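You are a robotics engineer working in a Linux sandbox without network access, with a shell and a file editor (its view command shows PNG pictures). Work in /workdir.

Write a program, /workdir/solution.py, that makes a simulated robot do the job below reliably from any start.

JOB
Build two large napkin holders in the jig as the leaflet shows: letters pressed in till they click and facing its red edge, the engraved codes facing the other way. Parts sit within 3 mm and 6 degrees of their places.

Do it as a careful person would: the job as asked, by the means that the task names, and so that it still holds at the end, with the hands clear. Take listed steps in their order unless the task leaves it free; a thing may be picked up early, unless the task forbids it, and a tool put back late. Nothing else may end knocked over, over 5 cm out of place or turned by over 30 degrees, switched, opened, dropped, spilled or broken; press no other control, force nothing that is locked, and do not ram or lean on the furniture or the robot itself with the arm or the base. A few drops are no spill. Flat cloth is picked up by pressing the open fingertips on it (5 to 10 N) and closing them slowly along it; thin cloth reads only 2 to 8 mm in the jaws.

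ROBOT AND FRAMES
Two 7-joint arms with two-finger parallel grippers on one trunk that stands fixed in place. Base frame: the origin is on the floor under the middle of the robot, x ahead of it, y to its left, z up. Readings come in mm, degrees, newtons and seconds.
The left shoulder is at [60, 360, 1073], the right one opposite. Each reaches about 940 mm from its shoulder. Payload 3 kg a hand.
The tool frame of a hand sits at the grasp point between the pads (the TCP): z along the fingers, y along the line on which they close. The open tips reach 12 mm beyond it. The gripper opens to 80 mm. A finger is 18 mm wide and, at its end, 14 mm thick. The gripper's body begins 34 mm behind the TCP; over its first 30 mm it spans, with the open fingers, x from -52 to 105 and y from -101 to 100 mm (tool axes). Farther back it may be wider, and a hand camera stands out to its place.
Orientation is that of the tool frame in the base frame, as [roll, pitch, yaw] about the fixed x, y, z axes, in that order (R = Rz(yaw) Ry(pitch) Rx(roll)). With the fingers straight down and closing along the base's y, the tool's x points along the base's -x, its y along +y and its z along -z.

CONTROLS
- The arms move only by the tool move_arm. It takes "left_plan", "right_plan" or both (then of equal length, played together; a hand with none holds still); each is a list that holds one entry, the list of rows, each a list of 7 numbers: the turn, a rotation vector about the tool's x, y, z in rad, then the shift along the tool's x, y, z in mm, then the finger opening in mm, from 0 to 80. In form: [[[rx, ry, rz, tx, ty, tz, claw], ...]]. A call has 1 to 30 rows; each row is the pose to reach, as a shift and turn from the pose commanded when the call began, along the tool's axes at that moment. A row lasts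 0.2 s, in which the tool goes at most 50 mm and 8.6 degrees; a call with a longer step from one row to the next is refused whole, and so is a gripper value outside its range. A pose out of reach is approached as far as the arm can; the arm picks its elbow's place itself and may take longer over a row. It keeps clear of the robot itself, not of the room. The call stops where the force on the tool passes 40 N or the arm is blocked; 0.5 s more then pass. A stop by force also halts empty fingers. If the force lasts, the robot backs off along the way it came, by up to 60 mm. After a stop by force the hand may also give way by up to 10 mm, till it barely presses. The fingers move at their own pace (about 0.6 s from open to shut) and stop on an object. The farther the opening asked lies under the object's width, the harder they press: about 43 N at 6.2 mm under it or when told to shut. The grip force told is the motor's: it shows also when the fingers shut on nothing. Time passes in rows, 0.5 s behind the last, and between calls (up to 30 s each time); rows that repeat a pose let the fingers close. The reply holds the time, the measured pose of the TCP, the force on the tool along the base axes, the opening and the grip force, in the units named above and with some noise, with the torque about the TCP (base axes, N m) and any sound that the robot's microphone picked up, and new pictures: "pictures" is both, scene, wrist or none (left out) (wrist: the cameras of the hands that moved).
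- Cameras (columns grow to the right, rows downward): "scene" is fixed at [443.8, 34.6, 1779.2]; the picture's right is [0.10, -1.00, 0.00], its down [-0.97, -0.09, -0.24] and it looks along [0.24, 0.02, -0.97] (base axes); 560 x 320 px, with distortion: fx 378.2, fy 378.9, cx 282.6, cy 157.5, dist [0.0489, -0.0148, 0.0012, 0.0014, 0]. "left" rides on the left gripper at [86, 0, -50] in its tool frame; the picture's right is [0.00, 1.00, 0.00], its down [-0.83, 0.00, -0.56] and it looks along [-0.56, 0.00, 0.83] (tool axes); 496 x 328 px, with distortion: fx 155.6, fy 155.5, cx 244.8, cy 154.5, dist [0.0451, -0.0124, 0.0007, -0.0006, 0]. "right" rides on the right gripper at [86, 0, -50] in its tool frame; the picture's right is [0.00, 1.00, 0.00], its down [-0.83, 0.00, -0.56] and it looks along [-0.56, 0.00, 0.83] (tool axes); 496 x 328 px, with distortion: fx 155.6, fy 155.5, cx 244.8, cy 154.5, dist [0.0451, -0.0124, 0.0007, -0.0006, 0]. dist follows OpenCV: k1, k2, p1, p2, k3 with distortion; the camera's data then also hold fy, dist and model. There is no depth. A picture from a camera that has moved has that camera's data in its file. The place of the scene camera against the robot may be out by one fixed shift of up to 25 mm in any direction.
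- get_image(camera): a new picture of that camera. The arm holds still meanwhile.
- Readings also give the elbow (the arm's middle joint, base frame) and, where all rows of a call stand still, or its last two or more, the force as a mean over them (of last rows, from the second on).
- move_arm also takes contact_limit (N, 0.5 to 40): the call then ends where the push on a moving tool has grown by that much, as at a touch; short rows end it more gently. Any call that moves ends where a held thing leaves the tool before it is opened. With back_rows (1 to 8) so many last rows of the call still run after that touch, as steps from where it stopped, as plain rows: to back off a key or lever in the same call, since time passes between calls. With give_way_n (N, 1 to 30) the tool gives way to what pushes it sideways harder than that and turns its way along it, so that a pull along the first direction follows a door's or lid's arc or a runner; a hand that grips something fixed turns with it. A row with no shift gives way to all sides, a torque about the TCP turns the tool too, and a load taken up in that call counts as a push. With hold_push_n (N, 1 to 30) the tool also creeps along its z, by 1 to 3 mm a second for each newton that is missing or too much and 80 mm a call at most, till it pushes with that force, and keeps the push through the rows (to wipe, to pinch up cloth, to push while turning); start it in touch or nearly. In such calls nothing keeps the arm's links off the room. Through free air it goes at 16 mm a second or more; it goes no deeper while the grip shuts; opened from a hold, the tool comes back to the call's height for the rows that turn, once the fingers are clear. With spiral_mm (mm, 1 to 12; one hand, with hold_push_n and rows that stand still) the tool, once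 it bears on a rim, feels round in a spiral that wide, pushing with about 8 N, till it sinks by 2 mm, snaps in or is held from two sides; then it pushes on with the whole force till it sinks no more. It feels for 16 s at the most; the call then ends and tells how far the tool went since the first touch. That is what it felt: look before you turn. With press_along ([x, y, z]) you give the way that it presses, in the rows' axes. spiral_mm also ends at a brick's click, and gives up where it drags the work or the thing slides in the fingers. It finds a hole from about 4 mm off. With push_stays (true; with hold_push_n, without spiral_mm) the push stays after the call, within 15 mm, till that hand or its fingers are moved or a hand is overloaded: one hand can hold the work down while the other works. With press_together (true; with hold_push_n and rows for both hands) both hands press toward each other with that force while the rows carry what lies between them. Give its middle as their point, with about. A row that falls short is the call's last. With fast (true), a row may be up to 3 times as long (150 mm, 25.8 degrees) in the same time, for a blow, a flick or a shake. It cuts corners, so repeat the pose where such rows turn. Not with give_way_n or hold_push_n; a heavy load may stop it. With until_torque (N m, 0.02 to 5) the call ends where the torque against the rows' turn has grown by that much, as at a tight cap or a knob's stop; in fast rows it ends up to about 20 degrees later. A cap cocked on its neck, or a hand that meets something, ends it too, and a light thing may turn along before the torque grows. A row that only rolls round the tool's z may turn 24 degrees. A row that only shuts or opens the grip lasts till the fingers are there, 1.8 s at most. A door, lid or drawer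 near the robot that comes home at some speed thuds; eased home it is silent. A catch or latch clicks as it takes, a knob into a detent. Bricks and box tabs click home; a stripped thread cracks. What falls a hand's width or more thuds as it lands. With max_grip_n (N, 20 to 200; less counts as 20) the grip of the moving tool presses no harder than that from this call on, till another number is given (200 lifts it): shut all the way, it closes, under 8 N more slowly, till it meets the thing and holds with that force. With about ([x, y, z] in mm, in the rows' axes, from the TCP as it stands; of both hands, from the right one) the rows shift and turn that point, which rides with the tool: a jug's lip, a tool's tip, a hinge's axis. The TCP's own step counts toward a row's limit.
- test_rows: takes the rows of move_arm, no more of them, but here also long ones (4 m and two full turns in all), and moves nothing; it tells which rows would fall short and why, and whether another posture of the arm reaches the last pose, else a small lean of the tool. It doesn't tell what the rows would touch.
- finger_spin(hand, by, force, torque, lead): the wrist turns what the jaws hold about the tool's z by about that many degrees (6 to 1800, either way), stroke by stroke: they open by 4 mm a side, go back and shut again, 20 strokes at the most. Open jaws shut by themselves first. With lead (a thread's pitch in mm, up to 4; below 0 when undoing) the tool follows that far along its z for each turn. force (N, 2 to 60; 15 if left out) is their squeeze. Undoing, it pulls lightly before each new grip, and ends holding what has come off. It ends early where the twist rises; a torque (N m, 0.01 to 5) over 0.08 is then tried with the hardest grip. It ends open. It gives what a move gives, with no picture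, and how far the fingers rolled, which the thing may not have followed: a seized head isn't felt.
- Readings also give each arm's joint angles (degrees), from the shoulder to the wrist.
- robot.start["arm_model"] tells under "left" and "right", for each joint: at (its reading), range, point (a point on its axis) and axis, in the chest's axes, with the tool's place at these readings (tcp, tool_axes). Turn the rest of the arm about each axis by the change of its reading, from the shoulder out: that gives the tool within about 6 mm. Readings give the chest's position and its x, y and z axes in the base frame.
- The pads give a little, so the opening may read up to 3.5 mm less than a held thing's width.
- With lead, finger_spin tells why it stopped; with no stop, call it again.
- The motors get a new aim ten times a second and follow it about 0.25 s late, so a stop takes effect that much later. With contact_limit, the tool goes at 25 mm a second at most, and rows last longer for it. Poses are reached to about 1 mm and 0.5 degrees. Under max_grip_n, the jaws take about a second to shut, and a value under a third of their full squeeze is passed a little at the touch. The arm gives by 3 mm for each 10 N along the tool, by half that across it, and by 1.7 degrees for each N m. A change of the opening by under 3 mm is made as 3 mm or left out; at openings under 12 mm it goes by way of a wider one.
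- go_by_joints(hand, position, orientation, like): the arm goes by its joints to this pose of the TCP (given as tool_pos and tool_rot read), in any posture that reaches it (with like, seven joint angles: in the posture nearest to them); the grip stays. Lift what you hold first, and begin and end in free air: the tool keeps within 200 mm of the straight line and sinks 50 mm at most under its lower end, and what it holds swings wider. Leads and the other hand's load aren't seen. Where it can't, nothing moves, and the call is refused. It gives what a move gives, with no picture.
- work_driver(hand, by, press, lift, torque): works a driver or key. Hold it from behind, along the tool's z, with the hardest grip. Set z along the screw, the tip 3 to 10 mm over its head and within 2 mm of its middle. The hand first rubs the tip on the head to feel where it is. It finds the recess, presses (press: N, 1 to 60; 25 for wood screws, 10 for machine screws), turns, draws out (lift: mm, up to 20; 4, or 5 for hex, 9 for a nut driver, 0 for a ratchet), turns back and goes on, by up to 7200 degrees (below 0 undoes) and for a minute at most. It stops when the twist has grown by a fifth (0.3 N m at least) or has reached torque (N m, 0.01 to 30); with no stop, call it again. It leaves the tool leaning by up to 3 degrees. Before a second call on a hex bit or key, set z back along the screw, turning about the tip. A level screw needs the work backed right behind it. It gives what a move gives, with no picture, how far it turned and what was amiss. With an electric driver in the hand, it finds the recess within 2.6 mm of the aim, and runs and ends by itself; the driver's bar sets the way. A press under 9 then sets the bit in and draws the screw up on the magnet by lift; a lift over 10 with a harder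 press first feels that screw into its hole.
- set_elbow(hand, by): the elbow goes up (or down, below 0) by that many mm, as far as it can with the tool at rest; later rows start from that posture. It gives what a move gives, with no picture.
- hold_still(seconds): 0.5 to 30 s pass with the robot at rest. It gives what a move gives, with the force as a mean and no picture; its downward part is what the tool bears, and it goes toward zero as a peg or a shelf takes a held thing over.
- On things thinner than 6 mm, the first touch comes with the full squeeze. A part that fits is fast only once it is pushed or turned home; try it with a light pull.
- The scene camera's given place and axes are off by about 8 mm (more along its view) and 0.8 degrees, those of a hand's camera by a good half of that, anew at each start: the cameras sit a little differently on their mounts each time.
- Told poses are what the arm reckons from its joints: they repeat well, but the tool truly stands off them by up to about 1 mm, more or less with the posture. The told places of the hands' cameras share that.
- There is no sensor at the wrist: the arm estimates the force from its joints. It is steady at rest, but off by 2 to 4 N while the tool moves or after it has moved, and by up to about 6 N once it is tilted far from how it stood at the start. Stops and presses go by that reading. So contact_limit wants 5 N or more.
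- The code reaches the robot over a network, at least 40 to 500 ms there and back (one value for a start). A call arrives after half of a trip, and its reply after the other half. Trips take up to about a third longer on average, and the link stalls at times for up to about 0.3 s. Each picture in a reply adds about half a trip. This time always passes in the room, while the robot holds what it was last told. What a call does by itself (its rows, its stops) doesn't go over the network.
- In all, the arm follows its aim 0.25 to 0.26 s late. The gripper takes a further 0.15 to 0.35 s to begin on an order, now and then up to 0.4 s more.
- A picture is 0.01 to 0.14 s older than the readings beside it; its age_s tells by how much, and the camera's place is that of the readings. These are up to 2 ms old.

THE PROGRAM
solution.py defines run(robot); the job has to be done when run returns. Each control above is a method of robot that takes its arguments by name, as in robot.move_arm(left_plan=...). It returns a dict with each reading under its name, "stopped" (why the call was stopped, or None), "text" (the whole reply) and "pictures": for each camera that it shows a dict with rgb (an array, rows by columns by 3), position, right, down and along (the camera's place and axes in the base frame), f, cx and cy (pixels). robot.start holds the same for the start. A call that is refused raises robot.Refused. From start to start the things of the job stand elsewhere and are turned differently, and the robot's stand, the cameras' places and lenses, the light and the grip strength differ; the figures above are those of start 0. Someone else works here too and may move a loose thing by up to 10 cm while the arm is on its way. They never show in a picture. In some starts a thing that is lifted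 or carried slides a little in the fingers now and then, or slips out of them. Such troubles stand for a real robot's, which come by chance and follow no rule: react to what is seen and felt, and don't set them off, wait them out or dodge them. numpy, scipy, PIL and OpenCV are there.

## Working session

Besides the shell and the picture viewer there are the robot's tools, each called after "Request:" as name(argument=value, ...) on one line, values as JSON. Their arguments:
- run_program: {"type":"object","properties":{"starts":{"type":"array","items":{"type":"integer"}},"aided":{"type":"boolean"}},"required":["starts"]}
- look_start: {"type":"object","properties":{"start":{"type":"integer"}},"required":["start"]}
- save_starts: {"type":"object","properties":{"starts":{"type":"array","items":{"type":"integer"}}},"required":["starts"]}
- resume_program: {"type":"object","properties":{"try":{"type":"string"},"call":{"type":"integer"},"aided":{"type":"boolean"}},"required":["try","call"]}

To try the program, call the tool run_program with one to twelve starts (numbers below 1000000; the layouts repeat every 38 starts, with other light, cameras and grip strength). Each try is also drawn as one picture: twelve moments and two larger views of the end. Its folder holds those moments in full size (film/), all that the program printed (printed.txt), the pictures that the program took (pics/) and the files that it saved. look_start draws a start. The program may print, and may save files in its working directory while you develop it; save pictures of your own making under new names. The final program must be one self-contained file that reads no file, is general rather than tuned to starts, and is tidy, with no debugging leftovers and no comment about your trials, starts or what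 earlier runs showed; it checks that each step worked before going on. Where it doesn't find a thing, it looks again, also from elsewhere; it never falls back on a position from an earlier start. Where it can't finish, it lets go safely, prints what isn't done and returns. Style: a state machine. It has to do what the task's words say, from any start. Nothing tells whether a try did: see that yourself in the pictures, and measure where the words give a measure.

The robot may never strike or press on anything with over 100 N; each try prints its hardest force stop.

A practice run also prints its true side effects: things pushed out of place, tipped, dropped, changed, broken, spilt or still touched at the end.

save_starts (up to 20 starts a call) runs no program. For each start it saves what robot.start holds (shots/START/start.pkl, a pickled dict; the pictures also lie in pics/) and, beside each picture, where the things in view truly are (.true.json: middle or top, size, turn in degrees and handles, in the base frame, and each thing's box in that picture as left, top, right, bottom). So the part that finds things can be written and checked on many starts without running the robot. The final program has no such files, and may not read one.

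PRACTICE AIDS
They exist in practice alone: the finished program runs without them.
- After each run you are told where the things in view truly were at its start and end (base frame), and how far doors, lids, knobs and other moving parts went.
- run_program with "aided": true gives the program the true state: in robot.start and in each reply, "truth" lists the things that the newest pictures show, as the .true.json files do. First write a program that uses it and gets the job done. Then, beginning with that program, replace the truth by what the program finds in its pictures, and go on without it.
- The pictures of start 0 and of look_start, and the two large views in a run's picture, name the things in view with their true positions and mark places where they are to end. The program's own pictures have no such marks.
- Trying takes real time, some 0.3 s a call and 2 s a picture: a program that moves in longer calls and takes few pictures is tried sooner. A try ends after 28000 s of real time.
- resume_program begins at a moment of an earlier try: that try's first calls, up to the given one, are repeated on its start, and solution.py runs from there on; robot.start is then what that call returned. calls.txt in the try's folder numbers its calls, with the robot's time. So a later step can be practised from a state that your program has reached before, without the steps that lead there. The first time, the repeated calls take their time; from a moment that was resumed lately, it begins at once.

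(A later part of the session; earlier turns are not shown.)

```bash
cd /workdir; ls; ls src dev; wc -l src/*.py; cat src/1_geometry.py src/3_arm.py
```

```text
__pycache__
dev
pics
runs
shots
solution.py
src
start0
v
dev:
all.py
ba.py
base.py
c0.py
c1.py
cam.py
chars_mean.pkl
clear.py
d36.py
dbg.py
e1.py
e10.py
e11.py
e2.py
e3.py
e4.py
e5.py
e6.py
e7.py
e8.py
e9.py
ik.py
kin.py
lib.py
log36.pkl
mk.sh
n.sh
plate_mean.npy
reach.py
rs.py
s.py
s36.py
shapes.py
sheet.py
st.py
t1.py
t2.py
trace.py
x1.py
x2.py
x3.py
x36.npy
x4.py

src:
1_geometry.py
2_vision.py
3_arm.py
4_job.py
5_chars.py
  156 src/1_geometry.py
  244 src/2_vision.py
  161 src/3_arm.py
  308 src/4_job.py
  164 src/5_chars.py
 1033 total
"""Builds two napkin holders in the jig, each kit with the arm on its side.

Lengths are in mm and angles in degrees. Poses are 4 x 4 matrices. The frame of a part has u to
the right and v upward as one reads it, and w out of its face, in which the origin lies. The
jig's frame has u to the right, v away from the red edge and w up from the pockets' floor.
"""
from dataclasses import dataclass

import cv2
import numpy as np
from scipy.ndimage import gaussian_filter1d, map_coordinates
from scipy.spatial.distance import cdist
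from scipy.spatial.transform import Rotation


# ---------------------------------------------------------------- poses

def shift(x=0.0, y=0.0, z=0.0):
    pose = np.eye(4)
    pose[:3, 3] = x, y, z
    return pose


def turn(axes, degrees):
    pose = np.eye(4)
    pose[:3, :3] = Rotation.from_euler(axes, degrees, degrees=True).as_matrix()
    return pose


def from_vector(vector):
    """The pose of a rotation vector in degrees followed by a shift."""
    pose = shift(*vector[3:6])
    pose[:3, :3] = cv2.Rodrigues(np.radians(vector[:3]))[0]
    return pose


def to_vector(pose):
    return np.r_[Rotation.from_matrix(pose[:3, :3]).as_rotvec(degrees=True), pose[:3, 3]]


inv = np.linalg.inv


def apply(pose, points):
    return np.asarray(points, float) @ pose[:3, :3].T + pose[:3, 3]


def gap(a, b):
    """Distance and angle between two poses."""
    vector = to_vector(inv(a) @ b)
    return np.linalg.norm(vector[3:]), np.linalg.norm(vector[:3])


def raised(pose, by):
    return shift(z=by) @ pose


def at_height(pose, z):
    return raised(pose, z - pose[2, 3])


def heading(pose):
    return np.degrees(np.arctan2(pose[1, 0], pose[0, 0]))


def levelled(pose):
    return shift(*pose[:3, 3]) @ turn('z', heading(pose))


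# ---------------------------------------------------------------- the parts

def box(u, v, width, height):
    """A rectangle, clockwise."""
    return [(u + a * width / 2, v + b * height / 2) for a, b in ((-1, 1), (1, 1), (1, -1), (-1, -1))]


def oval(u, v, half_width, half_height):
    """An ellipse, counter-clockwise."""
    return [(u + half_width * np.cos(a), v + half_height * np.sin(a)) for a in np.arange(12) * np.pi / 6]


def mirrored(half):
    """A clockwise outline from its right half."""
    return list(half) + [(-u, v) for u, v in reversed(half)]


class Shape:
    """A flat face: bright inside its clockwise outlines and dark inside the others.

    `channel` names the colour that it is bright in. With `bright_walls` its sides have that
    colour too, so that only the edges which face away from a camera tell where it is.
    """

    def __init__(self, outlines, step, holes=(), margin=4.0, channel='wood', bright_walls=False):
        self.outlines = [np.array(outline, float) for outline in outlines]
        self.holes = np.array([(u, v, 0.0) for u, v in holes]).reshape(-1, 3)
        self.half = np.abs(np.vstack(self.outlines)).max(0)
        self.margin, self.channel, self.bright_walls = margin, channel, bright_walls
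        points, tangents = [], []
        for outline in self.outlines:
            for a, b in zip(outline, np.roll(outline, -1, 0)):
                length = np.linalg.norm(b - a)
                inset = 0.8 if length > 5 else 0.0
                count = max(1, round((length - 2 * inset) / step))
                for t in inset + (np.arange(count) + 0.5) / count * (length - 2 * inset):
                    points.append([*(a + (b - a) * t / length), 0.0])
                    tangents.append([*((b - a) / length), 0.0])
        self.points, self.tangents = np.array(points), np.array(tangents)

    def template(self, scale, angle):
        """The face as drawn at so many pixels a mm, and the mask of it and its margin."""
        outlines = [o @ turn('z', angle)[:2, :2].T * (scale, -scale) for o in self.outlines]
        half = np.ceil(np.abs(np.vstack(outlines)).max(0) + self.margin * scale).astype(int)
        size = 4 * (2 * half + 1)
        face = np.zeros(size[::-1], np.uint8)
        cv2.fillPoly(face, [np.round(4 * (o + half) + 1.5).astype(np.int32) for o in outlines], 255)
        face = cv2.resize(face, None, fx=0.25, fy=0.25, interpolation=cv2.INTER_AREA)
        mask = np.zeros_like(face)
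        hull = cv2.convexHull(np.round(np.vstack(outlines) + half).astype(np.int32))
        cv2.fillPoly(mask, [hull], 1)
        cv2.polylines(mask, [hull], True, 1, max(1, round(2 * self.margin * scale)))
        return face.astype(np.float32) / 255, mask.astype(np.float32)


THICKNESS = 5.5                 # plates and characters
PIN_LENGTH = 4.5
FOOT_THICKNESS, FOOT_WIDTH = 9.0, 58.0
SLOT_U, SLOT_V = 42.0, 22.3
PLATE_TOP, SHOULDER, TAB_END = 55.9, -47.4, -55.9
POCKET_U, FENCE_HEIGHT = 95.0, 5.0

PLATE_OUTLINE = mirrored([(63, PLATE_TOP), (69, 54.3), (73.4, 49.9), (75, 43.9), (75, SHOULDER),
                          (55.5, SHOULDER), (55.5, TAB_END), (28.5, TAB_END), (28.5, SHOULDER)])
DRILLED = Shape([PLATE_OUTLINE], 3.0, holes=[
    (-35.75, 49.1), (-5.9, 0.25), (1.85, 49.1), (36.8, 0.15), (-26.15, -9.3),
    (-20.15, -32.45), (-8.75, -8.85), (4.2, -31.65), (18.85, -9.3), (24.85, -32.45)])
ENGRAVED = Shape([PLATE_OUTLINE], 3.0)
FOOT = Shape([box(0, 0, 150, FOOT_WIDTH)] + [
    box(a * SLOT_U, b * SLOT_V, 27.2, 5.6)[::-1] for a in (-1, 1) for b in (-1, 1)], 2.5)
FENCES = Shape([fence for a in (-1, 1) for b in (-1, 1) for fence in (
    box(a * 63.6, b * 33.5, 23.4, 6.4), box(a * 79.7, b * 24.5, 6.2, 24.6))], 2.5, bright_walls=True)
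RED_EDGE = Shape([box(0, 0, 378, 11.6)], 4.0, margin=8.0, channel='red')
LETTER_K = Shape([[(-17.3, 26.2), (-4.9, 26.2), (-4.9, 7.2), (4.1, 26.2), (17.0, 26.2), (5.4, 2.6),
                   (17.3, -26.3), (4.1, -26.3), (-3.0, -8.0), (-4.9, -11.8), (-4.9, -26.3),
                   (-17.3, -26.3)]], 1.2)
LETTER_N = Shape([[(-19.3, 26.2), (-3.8, 26.2), (5.3, -1.5), (5.3, 26.2), (19.3, 26.2), (19.3, -26.2),
                   (3.8, -26.2), (-5.3, 1.5), (-5.3, -26.2), (-19.3, -26.2)]], 1.2)
DIGIT_5 = Shape([[(-10.0, 13.85), (9.0, 13.85), (9.0, 9.3), (-3.75, 9.3), (-3.75, 3.3), (-1.1, 4.0),
                  (1.8, 4.1), (5.3, 3.4), (8.2, 1.2), (9.8, -1.9), (10.1, -4.9), (9.7, -8.0),
                  (7.6, -11.3), (4.3, -13.3), (0.3, -13.9), (-4.0, -13.3), (-7.1, -11.6), (-9.2, -8.9),
                  (-9.8, -6.0), (-4.2, -5.9), (-2.6, -8.2), (0.1, -9.3), (2.8, -8.0), (4.2, -4.8),
                  (2.9, -1.6), (0.4, -0.5), (-2.2, -1.2), (-4.1, -2.8), (-10.0, -2.8)]], 1.0)
DIGIT_8 = Shape([mirrored([(1.5, 13.85), (4.15, 13.35), (7.4, 11.45), (9.3, 8.7), (9.65, 5.6), (8.9, 3.05),
                           (7.1, 0.7), (9.2, -1.85), (10.2, -5.45), (9.45, -8.9), (7.4, -11.65),
                           (4.3, -13.35), (1.5, -13.85)]),
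                 oval(0, 5.9, 3.55, 3.3), oval(0, -5.2, 3.85, 4.05)], 1.0)


# ---------------------------------------------------------------- the arms

class Failed(Exception):
    """A step did not work."""


AHEAD = turn('z', -90)          # a frame in which v points away from the robot
TRAVEL_HEIGHT = 905.0
LONGEST_STRETCH = 715.0
WOBBLE = [shift(*(2.0 * (1 - k / 17) * np.array([np.cos(2.1 * k), np.sin(2.1 * k), (-1) ** k]))) for k in range(18)]


def by_corner(pose, side):
    """The tool's pose that puts a corner of the fingertips, toward the camera (1) or away from it (-1), at `pose`."""
    return pose @ shift(-9 * side, 0, -12)


def line(start, end, step=45.0, angle=8.0):
    """Evenly spaced poses after `start`, up to `end`."""
    distance, degrees = gap(start, end)
    count = max(1, int(np.ceil(max(distance / step, degrees / angle))))
    vector = to_vector(inv(start) @ end)
    return [start @ from_vector(vector * k / count) for k in range(1, count + 1)]


class Arm:
    """One arm. `aim` is the pose last commanded and `pose` the one last measured."""

    def __init__(self, robot, side):
        self.robot, self.side = robot, side
        self.sign = 1 if side == 'left' else -1
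        self.shoulder = np.add(robot.start['chest position'], robot.start['arm_model'][side]['point'][0])
        self.mount = np.eye(4)
        self.claw, self.clicks = 80.0, 0
        self.read(robot.start)
        self.aim = self.pose

    def read(self, reply):
        self.pose = shift(*reply[f'{self.side}_tool_pos']) @ turn('xyz', reply[f'{self.side}_tool_rot'])
        self.force = np.array(reply[f'{self.side}_ft_force'])
        self.opening = reply[f'{self.side}_gripper_width']
        self.joints = np.array(reply[f'{self.side}_joint angles'])
        self.stopped = reply['stopped']
        self.clicks += 'snap' in reply['text']

    def hand(self, yaw=0.0, tilt=0.0, lean=0.0):
        """An orientation in a frame with w up. At zero the fingers point down and close along u,
        with the camera toward v. Yaw turns the camera outward, lean tips the fingers inward and
        tilt tips them toward v."""
        return turn('zyx', (self.sign * yaw, -self.sign * lean, tilt)) @ turn('xz', (180, 90))

    def pinch(self, u, v, depth, tilt):
        """The tool's pose on a face: closing along u, its lowest edge at (u, v) and that deep."""
        return by_corner(shift(u, v, -depth) @ self.hand(0, tilt), 1 if tilt < 0 else -1)

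    def attitude(self, pose):
        """How far the fingers are swung from straight down, as a rotation vector, and the yaw."""
        axis = np.cross((0, 0, -1), pose[:3, 2])
        swing = axis / (np.linalg.norm(axis) + 1e-12) * np.degrees(np.arccos(np.clip(-pose[2, 2], -1, 1)))
        yaw = self.sign * heading(inv(from_vector(np.r_[swing, 0, 0, 0])) @ pose)
        return np.r_[swing, (yaw + 55) % 360 - 55]

    def stretch(self, pose):
        """The distance from the shoulder to the wrist at this pose."""
        to_wrist = apply(inv(pose), self.shoulder) + (0, 0, 207)
        return np.hypot(to_wrist[2], np.hypot(*to_wrist[:2]) - 88)

    def least_tilt(self, pose_at, start=0.0, limit=LONGEST_STRETCH - 10):
        """The smallest tilt from `start` on at which the arm reaches `pose_at(tilt)`."""
        for tilt in np.arange(start, 70, 0.5):
            if self.stretch(pose_at(tilt)) <= limit:
                return tilt
        raise Failed(f'the {self.side} arm cannot reach that far')

    def play(self, poses, claw=None, **options):
        """Goes through the poses. False if something stopped the arm on the way."""
        self.claw = self.claw if claw is None else claw
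        for k in range(0, len(poses), 20):
            part = poses[k:k + 20]
            vectors = [to_vector(inv(self.aim) @ pose) for pose in part]
            rows = [[float(x) for x in (*np.radians(v[:3]), *v[3:], self.claw)] for v in vectors]
            self.read(self.robot.move_arm(**{f'{self.side}_plan': [rows]}, **options))
            if self.stopped:
                self.aim = self.pose
                return False
            self.aim = part[-1]
        return True

    def move(self, *targets, step=45.0, angle=8.0):
        """Goes through free air, and checks that it got there."""
        for _ in range(2):
            poses = [p for a, b in zip((self.aim,) + targets, targets) for p in line(a, b, step, angle)]
            if not self.play(poses + poses[-1:]):
                break
            distance, degrees = gap(self.aim, self.pose)
            if distance < 6 and degrees < 2:
                return
            note('off', to_vector(inv(self.aim) @ self.pose))
            self.aim, targets = self.pose, targets[-1:]
        raise Failed(f'the {self.side} arm did not get to its pose ({self.stopped or "out of reach"})')

    def sweep(self, target):
        """Goes straight to the target and turns the way round that the wrist allows."""
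        a, b = (np.r_[self.attitude(pose), pose[:3, 3]] for pose in (self.aim, target))
        count = int(max(np.linalg.norm((b - a)[:3]) + abs(b[3] - a[3]), np.linalg.norm((b - a)[4:]) / 5.5) / 8) + 1
        steps = [a + (b - a) * k / count for k in range(1, count)]
        self.move(*[from_vector(np.r_[x[:3], x[4:]]) @ AHEAD @ self.hand(x[3]) for x in steps], target)

    def travel(self, target, height=TRAVEL_HEIGHT):
        """Goes up, across and down."""
        if self.aim[2, 3] < height - 1:
            self.move(at_height(self.aim, height))
        self.sweep(at_height(target, max(height, target[2, 3])))
        if target[2, 3] < height:
            self.move(target)

    def park(self):
        self.travel(shift(430, self.sign * 370, 1000) @ AHEAD @ self.hand(45))

    def lean(self, target, step=1.5):
        """Goes toward a target that lies a little inside something. Gives the pose at which it rests."""
        self.play(line(self.aim, target, step, 2.0) + [target] * 2)
        return self.pose

    def settle(self, target, tolerance=0.35):
        """Comes to rest at the target in fading wobbles, which free the joints of their friction.
        What is left of the error is the arm's sag, and goes into `aim`."""
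        errors = []
        for k in range(6):
            self.move(*[target @ wobble for wobble in WOBBLE])
            error = self.pose[:3, 3] - target[:3, 3]
            errors.append(error.round(1))
            if gap(self.pose, target)[1] > 0.7:
                self.aim = self.pose
            elif (np.abs(error) < tolerance).all():
                break
            else:
                self.aim = shift(*error / (k + 1)) @ self.aim
        if k > 2: note('settle', *errors)

    def grip(self, opening, force=200):
        """Opens or shuts the fingers and gives the opening that they came to."""
        self.play([self.aim] * 3, opening, max_grip_n=force)
        return self.opening

    def expect(self, width, what):
        """Checks that the fingers hold something of that width."""
        if not width - 3.5 < self.opening < width + 2:
            raise Failed(f'the {self.side} hand does not hold the {what}')

    def over(self, place, distance=130.0, yaw=0.0, tilt=20.0, lean=0.0):
        """A pose from which the camera sees the place beside the fingers."""
        def pose_at(t):
            return place @ self.hand(yaw, t, lean) @ shift(0.33 * distance - 86, 0, 50 - 0.95 * distance)

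        return pose_at(self.least_tilt(pose_at, tilt, LONGEST_STRETCH - 20))

    def look(self):
        return View(self.robot.get_image(camera=self.side)['pictures'][self.side], self.mount, self.pose, self.opening)
```

```bash
cd /workdir; cat src/4_job.py
```

```text
# ---------------------------------------------------------------- the job

UPRIGHT = turn('x', 90)         # a plate that stands with its face toward the red edge
TRAY_TOP = 12.3                 # the faces of the characters on their rails, in the jig's frame


@dataclass(frozen=True)
class Character:
    """`tray` is its place as (outward, v) in the jig's frame, `seat` its place on the plate and
    `holes` numbers its two holes. `pinch` is the grip for Arm.pinch and `width` its width.

    A character that goes in beside another is pinched just under its face, as there is no room
    for a finger between them. It is hung in its holes, top first by `pitch`, and then pressed
    home with the shut fingertips, whose (v, tilt) is `press`."""
    name: str
    shape: Shape
    tray: tuple
    seat: tuple
    holes: tuple
    pinch: tuple
    width: float
    pitch: float = 0.5
    press: tuple = None


CHARACTERS = (
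    Character('left 8', DIGIT_8, (105, -197.5), (-23.12, -20.84), (4, 5), (0, 8, 4.8, -28), 19.3),
    Character('right 8', DIGIT_8, (53, -197.5), (21.9, -20.84), (8, 9), (0, 8, 4.8, -28), 19.3),
    Character('K', LETTER_K, (141, -129.5), (-20.32, 24.74), (0, 1), (-3.95, -6.4, 4.5, 9), 26.7),
    Character('N', LETTER_N, (69, -129.5), (19.27, 24.47), (2, 3), (0, -23, 1.25, 1), 38.6, 1.2, (-2, 5)),
    Character('5', DIGIT_5, (157, -197.5), (-0.73, -20.9), (6, 7), (-0.5, 12.8, 1.2, -20), 19.0, 0.0, (1, -30)),
)

CALIBRATION_VIEWS = [(105, 200, 0, 20), (150, 110, 0, 20), (55, 110, 0, 20), (105, 120, 0, -5), (105, 130, 0, 45),
                     (105, 120, 45, 10), (105, 120, 90, 0, -15), (105, 120, 90, 0, 15), (105, 120, 135, 0),
                     (135, 110, 180, -10), (75, 110, 180, -10)]
SEARCH = sorted(((a, b) for a in range(-2, 3) for b in range(-2, 3) if abs(a * b) < 4), key=lambda p: p[0] ** 2 + 1.1 * p[1] ** 2)


def above_foot(points, _):
    return points[:, 1] > SHOULDER + 4


def between_pads(held):
    """The nearest pose in the hand at which a plate lies flat between the pads."""
    normal = np.array([0, np.sign(held[1, 2]), 0])
    pose = shift(*held[:3, 3]) @ from_vector(np.r_[np.degrees(np.cross(held[:3, 2], normal)), 0, 0, 0]) @ shift(*-held[:3, 3]) @ held
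    pose[1, 3] = normal[1] * THICKNESS / 2
    return pose


def survey(arm):
    arm.travel(shift(560, 60 * arm.sign, 1000) @ AHEAD @ arm.hand(0, 25))
    view = arm.look()
    pose = view.search(RED_EDGE, shift(730, 0, 748) @ AHEAD, 200, (-6, -3, 0, 3, 6), 0.5)[0][1]
    return Fit(RED_EDGE, [view], pose, FLAT).pose @ shift(0, 46.4)


class Kit:
    """The parts and the pocket on one side, with the arm on that side and the other as its helper."""

    def __init__(self, arm, helper, jig):
        self.arm, self.helper, self.jig = arm, helper, jig
        self.out = -arm.sign
        self.pocket = self.place(POCKET_U, 0, 0)
        self.other = self.foot = self.plate = self.backstop = None
        self.pressed = []

    def place(self, outward, v, w):
        return self.jig @ shift(self.out * outward, v, w)

    def slot(self, v):
        """The pose of a plate in the foot's slots at v, taking the face toward the red edge."""
        return levelled(self.foot) @ shift(0, v - THICKNESS / 2, -SHOULDER) @ UPRIGHT

    # ------------------------------------------------------------ measuring

    def calibrate(self):
        arm = self.arm
        letters = {c.shape: self.place(*c.tray, TRAY_TOP) for c in CHARACTERS[2:4]}
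        sightings = []
        for outward, distance, *angles in CALIBRATION_VIEWS:
            arm.travel(arm.over(self.place(outward, -129.5, TRAY_TOP), distance, *angles), 0 if sightings else TRAVEL_HEIGHT)
            view = arm.look()
            for shape, place in letters.items():
                fit = Fit(shape, [view], view.search(shape, place, 20)[0][1], (0.7, 0.7, 10, 10, 10, 5))
                if fit.share > 0.6:
                    sightings.append((shape, view, fit))
        arm.mount, scatter = calibrate(sightings)
        note('mount', to_vector(arm.mount), scatter, len(sightings))

    def measure_pocket(self):
        arm = self.arm
        views = []
        for distance, *angles in ((150, 0, 30), (130, 90, 10, -10)):
            arm.travel(arm.over(self.pocket @ shift(0, -10), distance, *angles), 860)
            views.append(arm.look())
        top = views[0].search(FENCES, raised(self.pocket, FENCE_HEIGHT), 15, (-2, 0, 2))[0][1]
        fit = Fit(FENCES, views, top, LYING[:5] + (3,))
        self.pocket = raised(levelled(fit.pose), -FENCE_HEIGHT)
        self.jig = self.pocket @ shift(-self.out * POCKET_U)
        note('pocket', desc(self.pocket), fit.share)

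    def find(self, shape, place, distance=150.0, height=TRAVEL_HEIGHT, spread=LYING, **angles):
        arm = self.arm
        arm.travel(arm.over(place, distance, **angles), height)
        view = arm.look()
        score, pose = view.search(shape, place, 25, (-10, -5, 0, 5, 10))[0]
        fit = Fit(shape, [view], pose, spread)
        note('find', desc(inv(place) @ fit.pose), score, fit.share, fit.holes)
        if fit.share < 0.45:
            raise Failed('not found')
        return fit.pose

    # ------------------------------------------------------------ the foot

    def lay_foot(self):
        arm = self.arm
        foot = levelled(self.find(FOOT, self.place(315, -200.5, 14.6), 170, yaw=180, tilt=0))
        arm.grip(0)
        start, end = (by_corner(foot @ shift(0, v, -6) @ arm.hand(180, 10), 1) for v in (34, 22))
        arm.travel(start, 0)
        arm.move(end, step=3)
        arm.move(raised(start, 25))
        arm.grip(80)
        foot = levelled(self.find(FOOT, foot @ shift(0, -8), 170, 0, yaw=180, tilt=0))
        arm.travel(by_corner(foot @ shift(self.out * 10, -7, -6) @ arm.hand(90, 3, 20), 1))
        arm.grip(0)
        arm.expect(FOOT_WIDTH, 'foot')
        held = inv(arm.pose) @ foot @ shift(0, -7)
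        arm.move(shift(-15, 0, 30) @ arm.aim)
        held = self.foot_in_hand(held)

        def pose_at(tilt, u=0.0, v=0.0, w=0.0):
            return self.pocket @ shift(u, v - FOOT_WIDTH / 2, w) @ turn('x', tilt) @ shift(0, FOOT_WIDTH / 2, FOOT_THICKNESS) @ inv(held)

        tilt = arm.least_tilt(lambda t: pose_at(t, 0, 2), 1)
        behind = 2.5 if tilt > 7 else 0.0
        arm.travel(pose_at(tilt, 0, behind, 25))
        held = self.foot_in_hand(held)
        for u, v in 1.2 * np.array([(0, 0), (1, 0), (-1, 0), (0, 1), (0, -1), (1, 1), (-1, -1), (1, -1), (-1, 1)]):
            arm.settle(pose_at(tilt, u, v + behind, 9), 0.5)
            height = (arm.lean(pose_at(tilt, u, v + behind, -2)) - pose_at(tilt))[2, 3]
            note('down', tilt, u, v, desc(inv(self.pocket) @ arm.pose @ inv(pose_at(tilt)) @ self.pocket), arm.force)
            if height < (4.4 if behind else 2.5):
                break
        else:
            raise Failed('the foot did not go between the fences')
        arm.lean(pose_at(tilt, u, v + behind, height))
        if behind:
            arm.lean(pose_at(tilt, u, -2, height), 1)
            note('fence', desc(inv(self.pocket) @ arm.pose @ inv(pose_at(tilt)) @ self.pocket), arm.force)
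            arm.lean(shift(*(arm.pose - arm.aim)[:3, 3]) @ arm.aim)
            note('fence', desc(inv(self.pocket) @ arm.pose @ inv(pose_at(tilt)) @ self.pocket), arm.force)
        arm.grip(64)
        arm.move(raised(arm.aim, 30))
        arm.grip(80)
        self.foot = self.find(FOOT, raised(self.pocket, FOOT_THICKNESS), 140, 0, FREE, tilt=25)
        arm.park()

    def foot_in_hand(self, held):
        arm = self.arm
        fit = Fit(FOOT, [arm.look()], arm.pose @ held, FREE, 10)
        note('held', desc(inv(arm.pose @ held) @ fit.pose), fit.share)
        arm.expect(FOOT_WIDTH, 'foot')
        return inv(arm.pose) @ fit.pose

    # ------------------------------------------------------------ the plates

    def stand_drilled(self):
        """The helper lifts the drilled plate on its side by a tab and hands it to this kit's arm."""
        arm, giver, other = self.arm, self.helper, self.other
        plate = levelled(other.find(DRILLED, other.place(315, 22.5, 51.3), 140, tilt=25))

        def pose_at(tilt, clear=-0.8):
            return by_corner(plate @ shift(other.out * SLOT_U, SHOULDER - clear, -9) @ giver.hand(0, tilt), 1)

        tilt = giver.least_tilt(pose_at)
        giver.grip(38)
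        giver.travel(pose_at(tilt, 7), 880)
        giver.settle(pose_at(tilt, 4), 0.6)
        giver.lean(pose_at(tilt))
        giver.grip(0)
        giver.expect(27, 'drilled plate')
        held = inv(giver.pose) @ plate
        giver.move(raised(giver.aim, 20))
        held = self.drilled_in_hand(giver, giver, held)
        giver.travel(shift(600, 0, 940) @ AHEAD @ UPRIGHT @ inv(held), 920)
        held = self.drilled_in_hand(giver, giver, held)
        plate = giver.pose @ held
        grasp = plate @ shift(self.out * 48, PLATE_TOP - 12, -THICKNESS / 2) @ inv(UPRIGHT) @ arm.hand(90, 0, 35)
        arm.grip(30)
        arm.travel(grasp @ shift(0, 0, -50))
        arm.move(grasp)
        arm.grip(0)
        arm.expect(THICKNESS, 'drilled plate')
        giver.grip(40)
        giver.move(giver.aim @ shift(0, 0, -70))
        held = between_pads(self.drilled_in_hand(arm, giver, inv(arm.pose) @ plate))
        giver.travel(shift(480, giver.sign * 250, 980) @ AHEAD @ giver.hand(0, 70))
        arm.travel(self.hover(held, -SLOT_V, 80), 1010)
        view = self.watch()
        foot = Fit(FOOT, [view], view.search(FOOT, self.foot, 8)[0][1], (0.4, 0.4, 1, 5, 5, 3))
        arm.move(self.hover(held, -SLOT_V, 16))
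        plate = fit_drilled(giver.look(), arm.pose @ held)
        note('plate', desc(inv(arm.pose @ held) @ plate.pose), plate.share, plate.holes, 'foot', desc(inv(self.foot) @ foot.pose), foot.share)
        error = to_vector(inv(arm.pose @ held) @ shift(*(self.foot - foot.pose)[:3, 3]) @ plate.pose)
        self.insert(held @ from_vector(error * (0, 0, 1, 1, 1, 0)), -SLOT_V)
        view = giver.look()
        plate = fit_drilled(view, self.slot(-SLOT_V))
        note('standing', desc(inv(self.slot(-SLOT_V)) @ shift(*(self.foot - foot.pose)[:3, 3]) @ plate.pose), plate.share, plate.holes)
        self.plate = self.slot(-SLOT_V)
        giver.move(shift(-60) @ giver.aim)
        giver.park()
        arm.park()

    def drilled_in_hand(self, holder, viewer, held):
        fit = fit_drilled(viewer.look(), holder.pose @ held)
        note('held', desc(inv(holder.pose @ held) @ fit.pose), fit.share, fit.holes)
        return inv(holder.pose) @ fit.pose

    def watch(self):
        """The helper's view of the foot from the front."""
        helper = self.helper
        pose = helper.over(self.foot @ shift(-self.out * 20, -25, 37), 200, 0, 60, 15)
        if abs(helper.joints[4]) < 100:
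            helper.travel(shift(560, helper.sign * 200, 940) @ AHEAD @ helper.hand(0, 90))
        helper.travel(shift(-50) @ pose)
        helper.move(pose)
        return helper.look()

    def hover(self, held, v, height, across=0.0, behind=0.0, tilt=None):
        """The arm's pose with the held plate that high over the slots at v, its top tipped toward
        the robot as far as the arm's reach asks for."""
        def pose_at(t):
            tabs = shift(0, TAB_END, -THICKNESS / 2)
            return self.slot(v) @ shift(across, height, -behind) @ tabs @ turn('x', t) @ inv(tabs) @ inv(held)

        return pose_at(self.arm.least_tilt(pose_at, 0, LONGEST_STRETCH - 3) if tilt is None else tilt)

    def insert(self, held, v):
        """Tries the held plate's tabs on the slots at v till they go in, and lets go of it."""
        arm = self.arm
        for across, behind in (1.6, 1.3) * np.array(SEARCH):
            seat = self.hover(held, v, 0, across, behind)
            arm.move(raised(seat, 15))
            arm.settle(raised(seat, 13), 0.5)
            height = (arm.lean(raised(seat, 3.5), 2.5) - seat)[2, 3]
            if height < 5.5:
                height = (arm.lean(raised(seat, -3), 2.5) - seat)[2, 3]
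            note('insert', across, behind, desc(inv(self.slot(v)) @ arm.pose @ held), arm.force)
            if height < 3:
                break
        else:
            raise Failed('the tabs did not find their slots')
        arm.lean(raised(seat, height))
        arm.grip(14)
        upright = self.hover(held, v, height, across, behind, 0)
        arm.move(shift(*upright[:3, 3]) @ self.tilted(upright), step=3)
        arm.move(arm.aim @ shift(0, 0, -50))

    def tilted(self, pose):
        """The orientation nearest to that of the pose in which the arm reaches its place."""
        def pose_at(tilt):
            return shift(*pose[:3, 3]) @ turn('y', -tilt) @ shift(*-pose[:3, 3]) @ pose

        return shift(*-pose[:3, 3]) @ pose_at(self.arm.least_tilt(pose_at, 0, LONGEST_STRETCH - 3))

    def stand_engraved(self):
        """Takes the engraved plate from its rack, turns its code away and sets it in the rear slots."""
        arm = self.arm
        plate = self.place(315, -110.5 - THICKNESS / 2, 56) @ UPRIGHT
        views = []
        for outward, tilt in ((25, 40), (-25, 30)):
            arm.travel(arm.over(plate @ inv(UPRIGHT) @ shift(self.out * outward, 0, 10), 180, 0, tilt), 0 if views else TRAVEL_HEIGHT)
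            views.append(arm.look())
        fit = Fit(ENGRAVED, views, plate, FREE, 10)
        note('engraved', desc(inv(plate) @ fit.pose), fit.share)
        plate = fit.pose @ shift(0, 0, -THICKNESS) @ turn('y', 180)
        in_hand = shift(self.out * 48, PLATE_TOP - 8, -THICKNESS / 2) @ inv(UPRIGHT) @ arm.hand(90, 0, 35)
        arm.grip(30)
        arm.travel(plate @ in_hand @ shift(0, 0, -40), 930)
        arm.settle(plate @ in_hand, 0.5)
        arm.grip(0)
        arm.expect(THICKNESS, 'engraved plate')
        held = inv(in_hand)
        note('gripped', desc(inv(plate) @ arm.pose @ held))
        arm.move(raised(arm.aim, 30), step=10)
        arm.travel(shift(600, arm.sign * 260, 965) @ AHEAD @ UPRIGHT @ inv(held), 1010)
        arm.travel(self.hover(held, SLOT_V, 45), 990)
        arm.look()
        view = self.watch()
        front = Fit(DRILLED, [view], self.plate, (1.5, 0.3, 1, 3, 3, 3), 6, above_foot, DRILLED.holes[:0])
        rear = Fit(ENGRAVED, [view], arm.pose @ held, (0.3, 0.3, 5, 5, 5, 1), 10, lambda points, _: points[:, 1] > -10)
        note('front', desc(inv(self.plate) @ front.pose), front.share, 'rear', desc(inv(arm.pose @ held) @ rear.pose), rear.share)
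        base = self.plate @ shift(0, SHOULDER, -THICKNESS / 2) @ inv(UPRIGHT)
        self.foot = levelled(base) @ shift(0, SLOT_V)
        error = to_vector(inv(arm.pose @ held) @ rear.pose) - to_vector(inv(self.plate) @ front.pose)
        self.insert(held @ from_vector(error * (0, 0, 1, 1, 1, 0)), SLOT_V)
        view = self.helper.look()
        front = Fit(DRILLED, [view], self.plate, (1.5, 0.3, 1, 3, 3, 3), 6, above_foot, DRILLED.holes[:0])
        rear = Fit(ENGRAVED, [view], self.slot(SLOT_V), (1.5, 0.3, 5, 5, 5, 1), 10, lambda points, _: points[:, 1] > 25)
        note('front', desc(inv(self.plate) @ front.pose), front.share, 'rear', desc(inv(self.slot(SLOT_V)) @ rear.pose), rear.share)
        self.helper.move(shift(-60) @ self.helper.aim)
        self.helper.park()
        arm.park()
```

```bash
cd /workdir; cat src/5_chars.py; cat dev/all.py dev/dbg.py dev/mk.sh dev/rs.py dev/n.sh
```

```text
    # ------------------------------------------------------------ the characters

    def backing(self, behind=0.0):
        """The helper's pose with its open fingers astride the plate's inner top corner, the rear one against the plate."""
        u = apply(inv(self.pocket), self.plate[:3, 3])[0]
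        corner = self.pocket @ shift(u - self.out * 67, self.backstop + behind, FOOT_THICKNESS - SHOULDER + 46.5)
        return corner @ turn('xz', (42, -self.out * 67)) @ turn('xz', (180, 90)) @ shift(0, -self.arm.sign * 4.9, -12)

    def standby(self):
        return shift(0, self.out * 120, 90) @ self.backing()

    def ready_helper(self):
        helper = self.helper
        self.backstop, self.bias = THICKNESS / 2 - SLOT_V - 1.0, {}
        helper.grip(16)
        helper.travel(shift(*at_height(self.standby(), 980)[:3, 3]) @ AHEAD @ shift(0, -100) @ helper.hand(270), 960)
        helper.travel(self.standby(), 930)

    def dismiss_helper(self):
        helper = self.helper
        helper.travel(shift(*at_height(self.standby(), 980)[:3, 3]) @ AHEAD @ shift(0, -100) @ helper.hand(270), 960)
        helper.park()

    def back_plate(self):
        near = self.backing(4)
        self.helper.move(shift(0, self.out * 25, 45) @ near, near @ shift(0, 0, -20))
        self.helper.move(near, self.backing(), step=2)

    def free_plate(self):
        near = self.backing(3)
        self.helper.move(near, near @ shift(0, 0, -20), shift(0, self.out * 25, 45) @ near, self.standby())

    def see_plate(self, pushed=False):
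        """The standing plate as the arm's camera shows it now."""
        views, guess = [self.arm.look()], self.plate
        holes = DRILLED.holes[[hole for c in CHARACTERS if c not in self.pressed for hole in c.holes]]
        if pushed:
            guess = Fit(DRILLED, views, guess @ shift(0, 0, -1), (1, 0.02, 0.02, 0.02, 0.02, 1.5), 10, above_foot, holes[:0]).pose
            fit = Fit(DRILLED, views, guess, (0.5, 0.5, 0.1, 1, 0.3, 0.5), 2.5, above_foot, holes)
        else:
            spread = (1.5, 0.5, 0.15, 2, 0.4, 2) if self.pressed else (1.5, 0.7, 1, 2, 2, 2)
            fit = Fit(DRILLED, views, guess, spread, 6, above_foot, holes)
        note('plate', to_vector(inv(self.pocket @ shift(0, -SLOT_V - THICKNESS / 2, FOOT_THICKNESS - SHOULDER) @ UPRIGHT) @ fit.pose), fit.holes, fit.share)
        return fit.pose

    def pick(self, character):
        """Takes the character from its rails and gives its pose in the hand."""
        arm, shape = self.arm, character.shape
        _, v, _, tilt = character.pinch
        pinch = arm.pinch(*character.pinch)
        camera = apply(pinch, (86, 0, -50))
        place = self.place(*character.tray, TRAY_TOP)
        arm.grip(0)
        views = []
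        for spot in ((0, 32, 62), (0, 75, 62)) if tilt < 0 else ((0, 0, 125), (0, 45, 110)):
            arm.travel(place @ shift(*(spot - camera)) @ pinch, 0 if views else 870)
            views.append(arm.look())
            if len(views) == 1:
                score, pose = views[0].search(shape, place, 12, (-6, 0, 6), 2.0)[0]
                place = Fit(shape, views, pose, FLAT).pose
        fit = Fit(shape, views, place, LYING[:5] + (2,))
        note(character.name, desc(inv(self.place(*character.tray, TRAY_TOP)) @ fit.pose), score, fit.share)
        if fit.share < 0.55:
            raise Failed('not found')
        place = levelled(fit.pose)
        touch = arm.pinch(0, 0 if tilt < 0 else max(v, -15), 0, tilt)
        arm.move(raised(place, 3) @ touch)
        arm.lean(raised(place, -2.5) @ touch, 1)
        note('touch', (inv(place) @ arm.pose @ inv(touch))[2, 3], arm.force)
        place = at_height(place, (arm.pose @ inv(touch))[2, 3])
        arm.move(raised(place, 8) @ touch)
        arm.grip(character.width + (17 if character.shape is LETTER_K else 11))
        arm.move(raised(place, 8) @ pinch)
        arm.settle(place @ pinch, (0.35, 0.35, 0.2))
        arm.grip(0, 20)
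        error = to_vector(pinch @ inv(arm.pose) @ place)
        note('grip', error, arm.opening)
        arm.expect(character.width, character.name)
        held = inv(pinch) @ shift(0, *error[4:])
        arm.move(raised(arm.aim, 30), step=15)
        return held

    def press_character(self, character):
        arm = self.arm
        held = self.pick(character)

        def pose_at(w, u=0.0, v=0.0):
            pivot = shift(0, character.pinch[1])
            return self.plate @ shift(*character.seat) @ shift(u, v, w) @ pivot @ turn('x', -character.pitch) @ inv(pivot) @ inv(held)

        def seated(plate):
            return to_vector(inv(plate @ shift(*character.seat)) @ arm.pose @ held)

        if character.pinch[3] < 0:
            arm.sweep(at_height(arm.aim, 815))
            arm.sweep(shift(*at_height(pose_at(70), 835)[:3, 3]) @ AHEAD @ arm.hand(0, 88))
        else:
            arm.sweep(at_height(arm.aim, 810))
        arm.sweep(pose_at(70))
        note('q', arm.joints)
        self.plate = self.see_plate()
        arm.move(pose_at(50))
        self.back_plate()
        if not self.pressed:
            self.plate = self.see_plate()
            self.backstop += 1.7 * np.clip(to_vector(inv(self.slot(-SLOT_V)) @ self.plate)[0], 0, 2)
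            self.helper.move(self.backing(), step=1)
        clicks, out = arm.clicks, self.plate[:3, 2]
        if not character.press:
            arm.grip(0)
        for u, v in 1.2 * np.array(SEARCH[:9]):
            arm.move(pose_at(14, u, v), pose_at(30), step=8)
            view = arm.look()
            arm.expect(character.width, character.name)
            if character.pinch[3] > 0:
                fit = Fit(character.shape, [view], arm.pose @ held, FLAT)
                note('in hand', to_vector(inv(arm.pose @ held) @ fit.pose), fit.share, arm.opening)
            self.plate = self.see_plate()
            arm.settle(pose_at(12.5, u, v), 0.3)
            note('before', truths(arm))
            rest = arm.force
            arm.lean(pose_at(9, u, v), 1)
            w = self.push(lambda w: pose_at(w, u, v), 8, 1.0, rest, 5)
            now = seated(self.see_plate(True))
            note('entry', u, v, seated(self.plate), now, arm.opening, arm.force - rest)
            if now[5] < 8.9:
                break
        else:
            raise Failed(f'the {character.name} did not find its holes')
        if arm.clicks == clicks:
            self.push(lambda w: pose_at(w, u, v), w - 1, 1.0, rest, 11 if character.press else 25)
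        now = seated(self.see_plate(True))
        note('home', seated(self.plate), now, arm.opening, arm.force - rest)
        arm.lean(pose_at(now[5] - 0.5, u, v))
        arm.grip(character.width + 9)
        arm.move(shift(-9) @ arm.aim, step=3)
        if arm.clicks == clicks:
            v, tilt = character.press or (4, -32)
            tips = self.plate @ shift(*character.seat) @ arm.pinch(0, v, 0, tilt)
            arm.play(line(arm.aim, shift(*11 * out) @ tips, 10, 4), 0, max_grip_n=200)
            arm.move(arm.aim, arm.aim)
            note('hung', truths(arm))
            self.push(lambda w: shift(*w * out) @ tips, 6, 1.5, arm.force, 30)
            arm.move(shift(*11 * out) @ tips, step=4)
        arm.move(pose_at(45))
        self.free_plate()
        note('end', truths(arm))
        if arm.clicks == clicks:
            raise Failed(f'the {character.name} did not click')
        self.pressed.append(character)
        arm.move(pose_at(70))

    def push(self, pose_at, start, step, rest, limit):
        """Goes toward the plate step by step, till a click or that force. Gives the last step's w."""
        arm = self.arm
        clicks, trace = arm.clicks, []
        for w in np.arange(start, -20, -step):
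            moved = arm.play([pose_at(w)] * 3)
            trace.append('%.0f' % (rest - arm.force)[0])
            if not moved or arm.clicks > clicks or (rest - arm.force)[0] > limit:
                break
        note('push', *trace, 'w', w, 'click' * (arm.clicks > clicks), arm.stopped or '')
        return w
def main(robot):
    if 'STATE' in globals(): kits=restore(robot)
    else:
        arms=L,R=Arm(robot,'left'),Arm(robot,'right')
        for a in arms: a.park(); a.grip(80)
        jig=survey(L)
        kits=Kit(L,R,jig),Kit(R,L,jig); kits[0].other,kits[1].other=kits[1],kits[0]
    S=[]
    for i,k in enumerate(kits): S+=[(f'cal{i}',k.calibrate),(f'pocket{i}',k.measure_pocket),(f'foot{i}',k.lay_foot)]
    for i,k in enumerate(kits): S+=[(f'drilled{i}',k.stand_drilled)]
    for i,k in enumerate(kits): S+=[(f'ready{i}',k.ready_helper)]+[(f'{c.name[0]}{i}',lambda k=k,c=c: k.press_character(c)) for c in CHARACTERS]+[(f'dismiss{i}',lambda k=k:(k.arm.park(),k.dismiss_helper()))]
    for i,k in enumerate(kits): S+=[(f'engraved{i}',k.stand_engraved)]
    names=[n for n,_ in S]
    for n,f in S[names.index(globals().get('FROM','cal0')):]:
        checkpoint(n,kits)
        if n==globals().get('TO'): break
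        f()


# ---- debug
import pickle, base64
np.set_printoptions(precision=2,suppress=True,linewidth=200)
def desc(p): return np.r_[p[:3,3],Rotation.from_matrix(p[:3,:3]).as_euler('xyz',degrees=True)]
def extra(text):
    return ' | '.join(l for l in text.split('\n') if l.strip() and not any(l.startswith(k) for k in ('stops so far','time_s','left_','right_','chest','left joints','right joints')))
LOG=[]; CHECK={}; CALLS=[0]; OUT=[]
def note(*a): OUT.append(f'[{CALLS[0]},{len(LOG)-1}] '+' '.join('%.2f'%x if isinstance(x,float) else str(x) for x in a))
class Counting:
    def __init__(s,r): s.r=r; s.start=r.start; s.Refused=r.Refused
    def __getattr__(s,n):
        def call(**k):
            reply=getattr(s.r,n)(**k); CALLS[0]+=1; s.last=reply
            if 'time_s' in reply and n!='get_image': s.t=reply['time_s']; s.gf={h:reply[h+'_gripper_force'] for h in ('left','right')}
            t=extra(reply.get('text',''))
            if n!='get_image' and t and 'changed by as much' not in t and t!='heard: snap': note('  !',n,t[:200])
            return reply
        return call
_look=Arm.look
def look(self):
    v=_look(self); reply=self.robot.last
    LOG.append(dict(side=self.side,cam=dict(reply['pictures'][self.side]),pose=self.pose,w=self.opening,mount=self.mount,truth=reply.get('truth'),call=CALLS[0],q=self.joints))
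    v.idx=len(LOG)-1; v.truth=reply.get('truth') or []
    return v
Arm.look=look
def truths(a,names=('digit','letter')): return [(t['name'][-5:],t['centre'],t['yaw'],t['tilt']) for t in a.look().truth if any(n in t['name'] for n in names) and t['centre'][2]>765]
_move=Arm.move
def move(self,*t,**k):
    try: return _move(self,*t,**k)
    except Failed:
        note('MOVE FAILED target',desc(t[-1]),'at',desc(self.pose),'q',self.joints); raise
Arm.move=move
def checkpoint(name,kits):
    CHECK[name]=(CALLS[0],[dict(kit={n:v for n,v in vars(k).items() if n not in('arm','helper','other','pressed')},pressed=[c.name for c in k.pressed],arm={n:getattr(k.arm,n) for n in ('mount','aim','claw')}) for k in kits])
    note('==',name)
def restore(robot):
    arms=L,R=Arm(robot,'left'),Arm(robot,'right'); CALLS[0],S=pickle.loads(base64.b64decode(STATE))
    kits=[Kit(a,b,np.eye(4)) for a,b in ((L,R),(R,L))]; kits[0].other,kits[1].other=kits[1],kits[0]
    for k,s in zip(kits,S):
        vars(k).update(s['kit']); vars(k.arm).update(s['arm']); k.pressed=[c for c in CHARACTERS if c.name in s['pressed']]
    return kits
def run(robot):
    try: main(Counting(robot)); print('ALL DONE')
    except Failed as e: note('FAILED',e); print(*[o[:200] for o in OUT[-3:]],sep='\n')
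    finally:
        pickle.dump(LOG,open('log.pkl','wb')); pickle.dump(CHECK,open('check.pkl','wb')); open('notes.txt','w').write('\n'.join(OUT)+'\n')
#!/bin/bash
# mk.sh N file : solution.py from src/1..N + debug + file
cd /workdir; cat src/[1-$1]_*.py dev/dbg.py "${@:2}" > solution.py; python3 -m py_compile solution.py && echo ok
import sys,glob,pickle,base64
d=glob.glob(f'/workdir/runs/{sys.argv[1]}*')[0]; C=pickle.load(open(d+'/check.pkl','rb'))[sys.argv[2]]
open('/workdir/dev/s.py','w').write(f'STATE={base64.b64encode(pickle.dumps(C))!r}\nFROM={sys.argv[2]!r}\nTO={(sys.argv[3:] or [None])[0]!r}\n'); print(d.split('/')[-1],C[0])
#!/bin/bash
# n.sh RUN [exclude regex] [include regex]
for d in /workdir/runs/$1*; do echo "## $(basename $d)"; grep -vE "^\S+ (${2:-XXX})" $d/notes.txt | grep -E "${3:-.}" | sed -E 's/^\[[0-9]+,([-0-9]+)\]/\1/; s/\[ +/[/g; s/ +\]/]/g; s/\.0([],])/\1/g; s/,//g; s/'"'"'//g' | tr -s ' ' | cut -c1-${W:-200}; done
```

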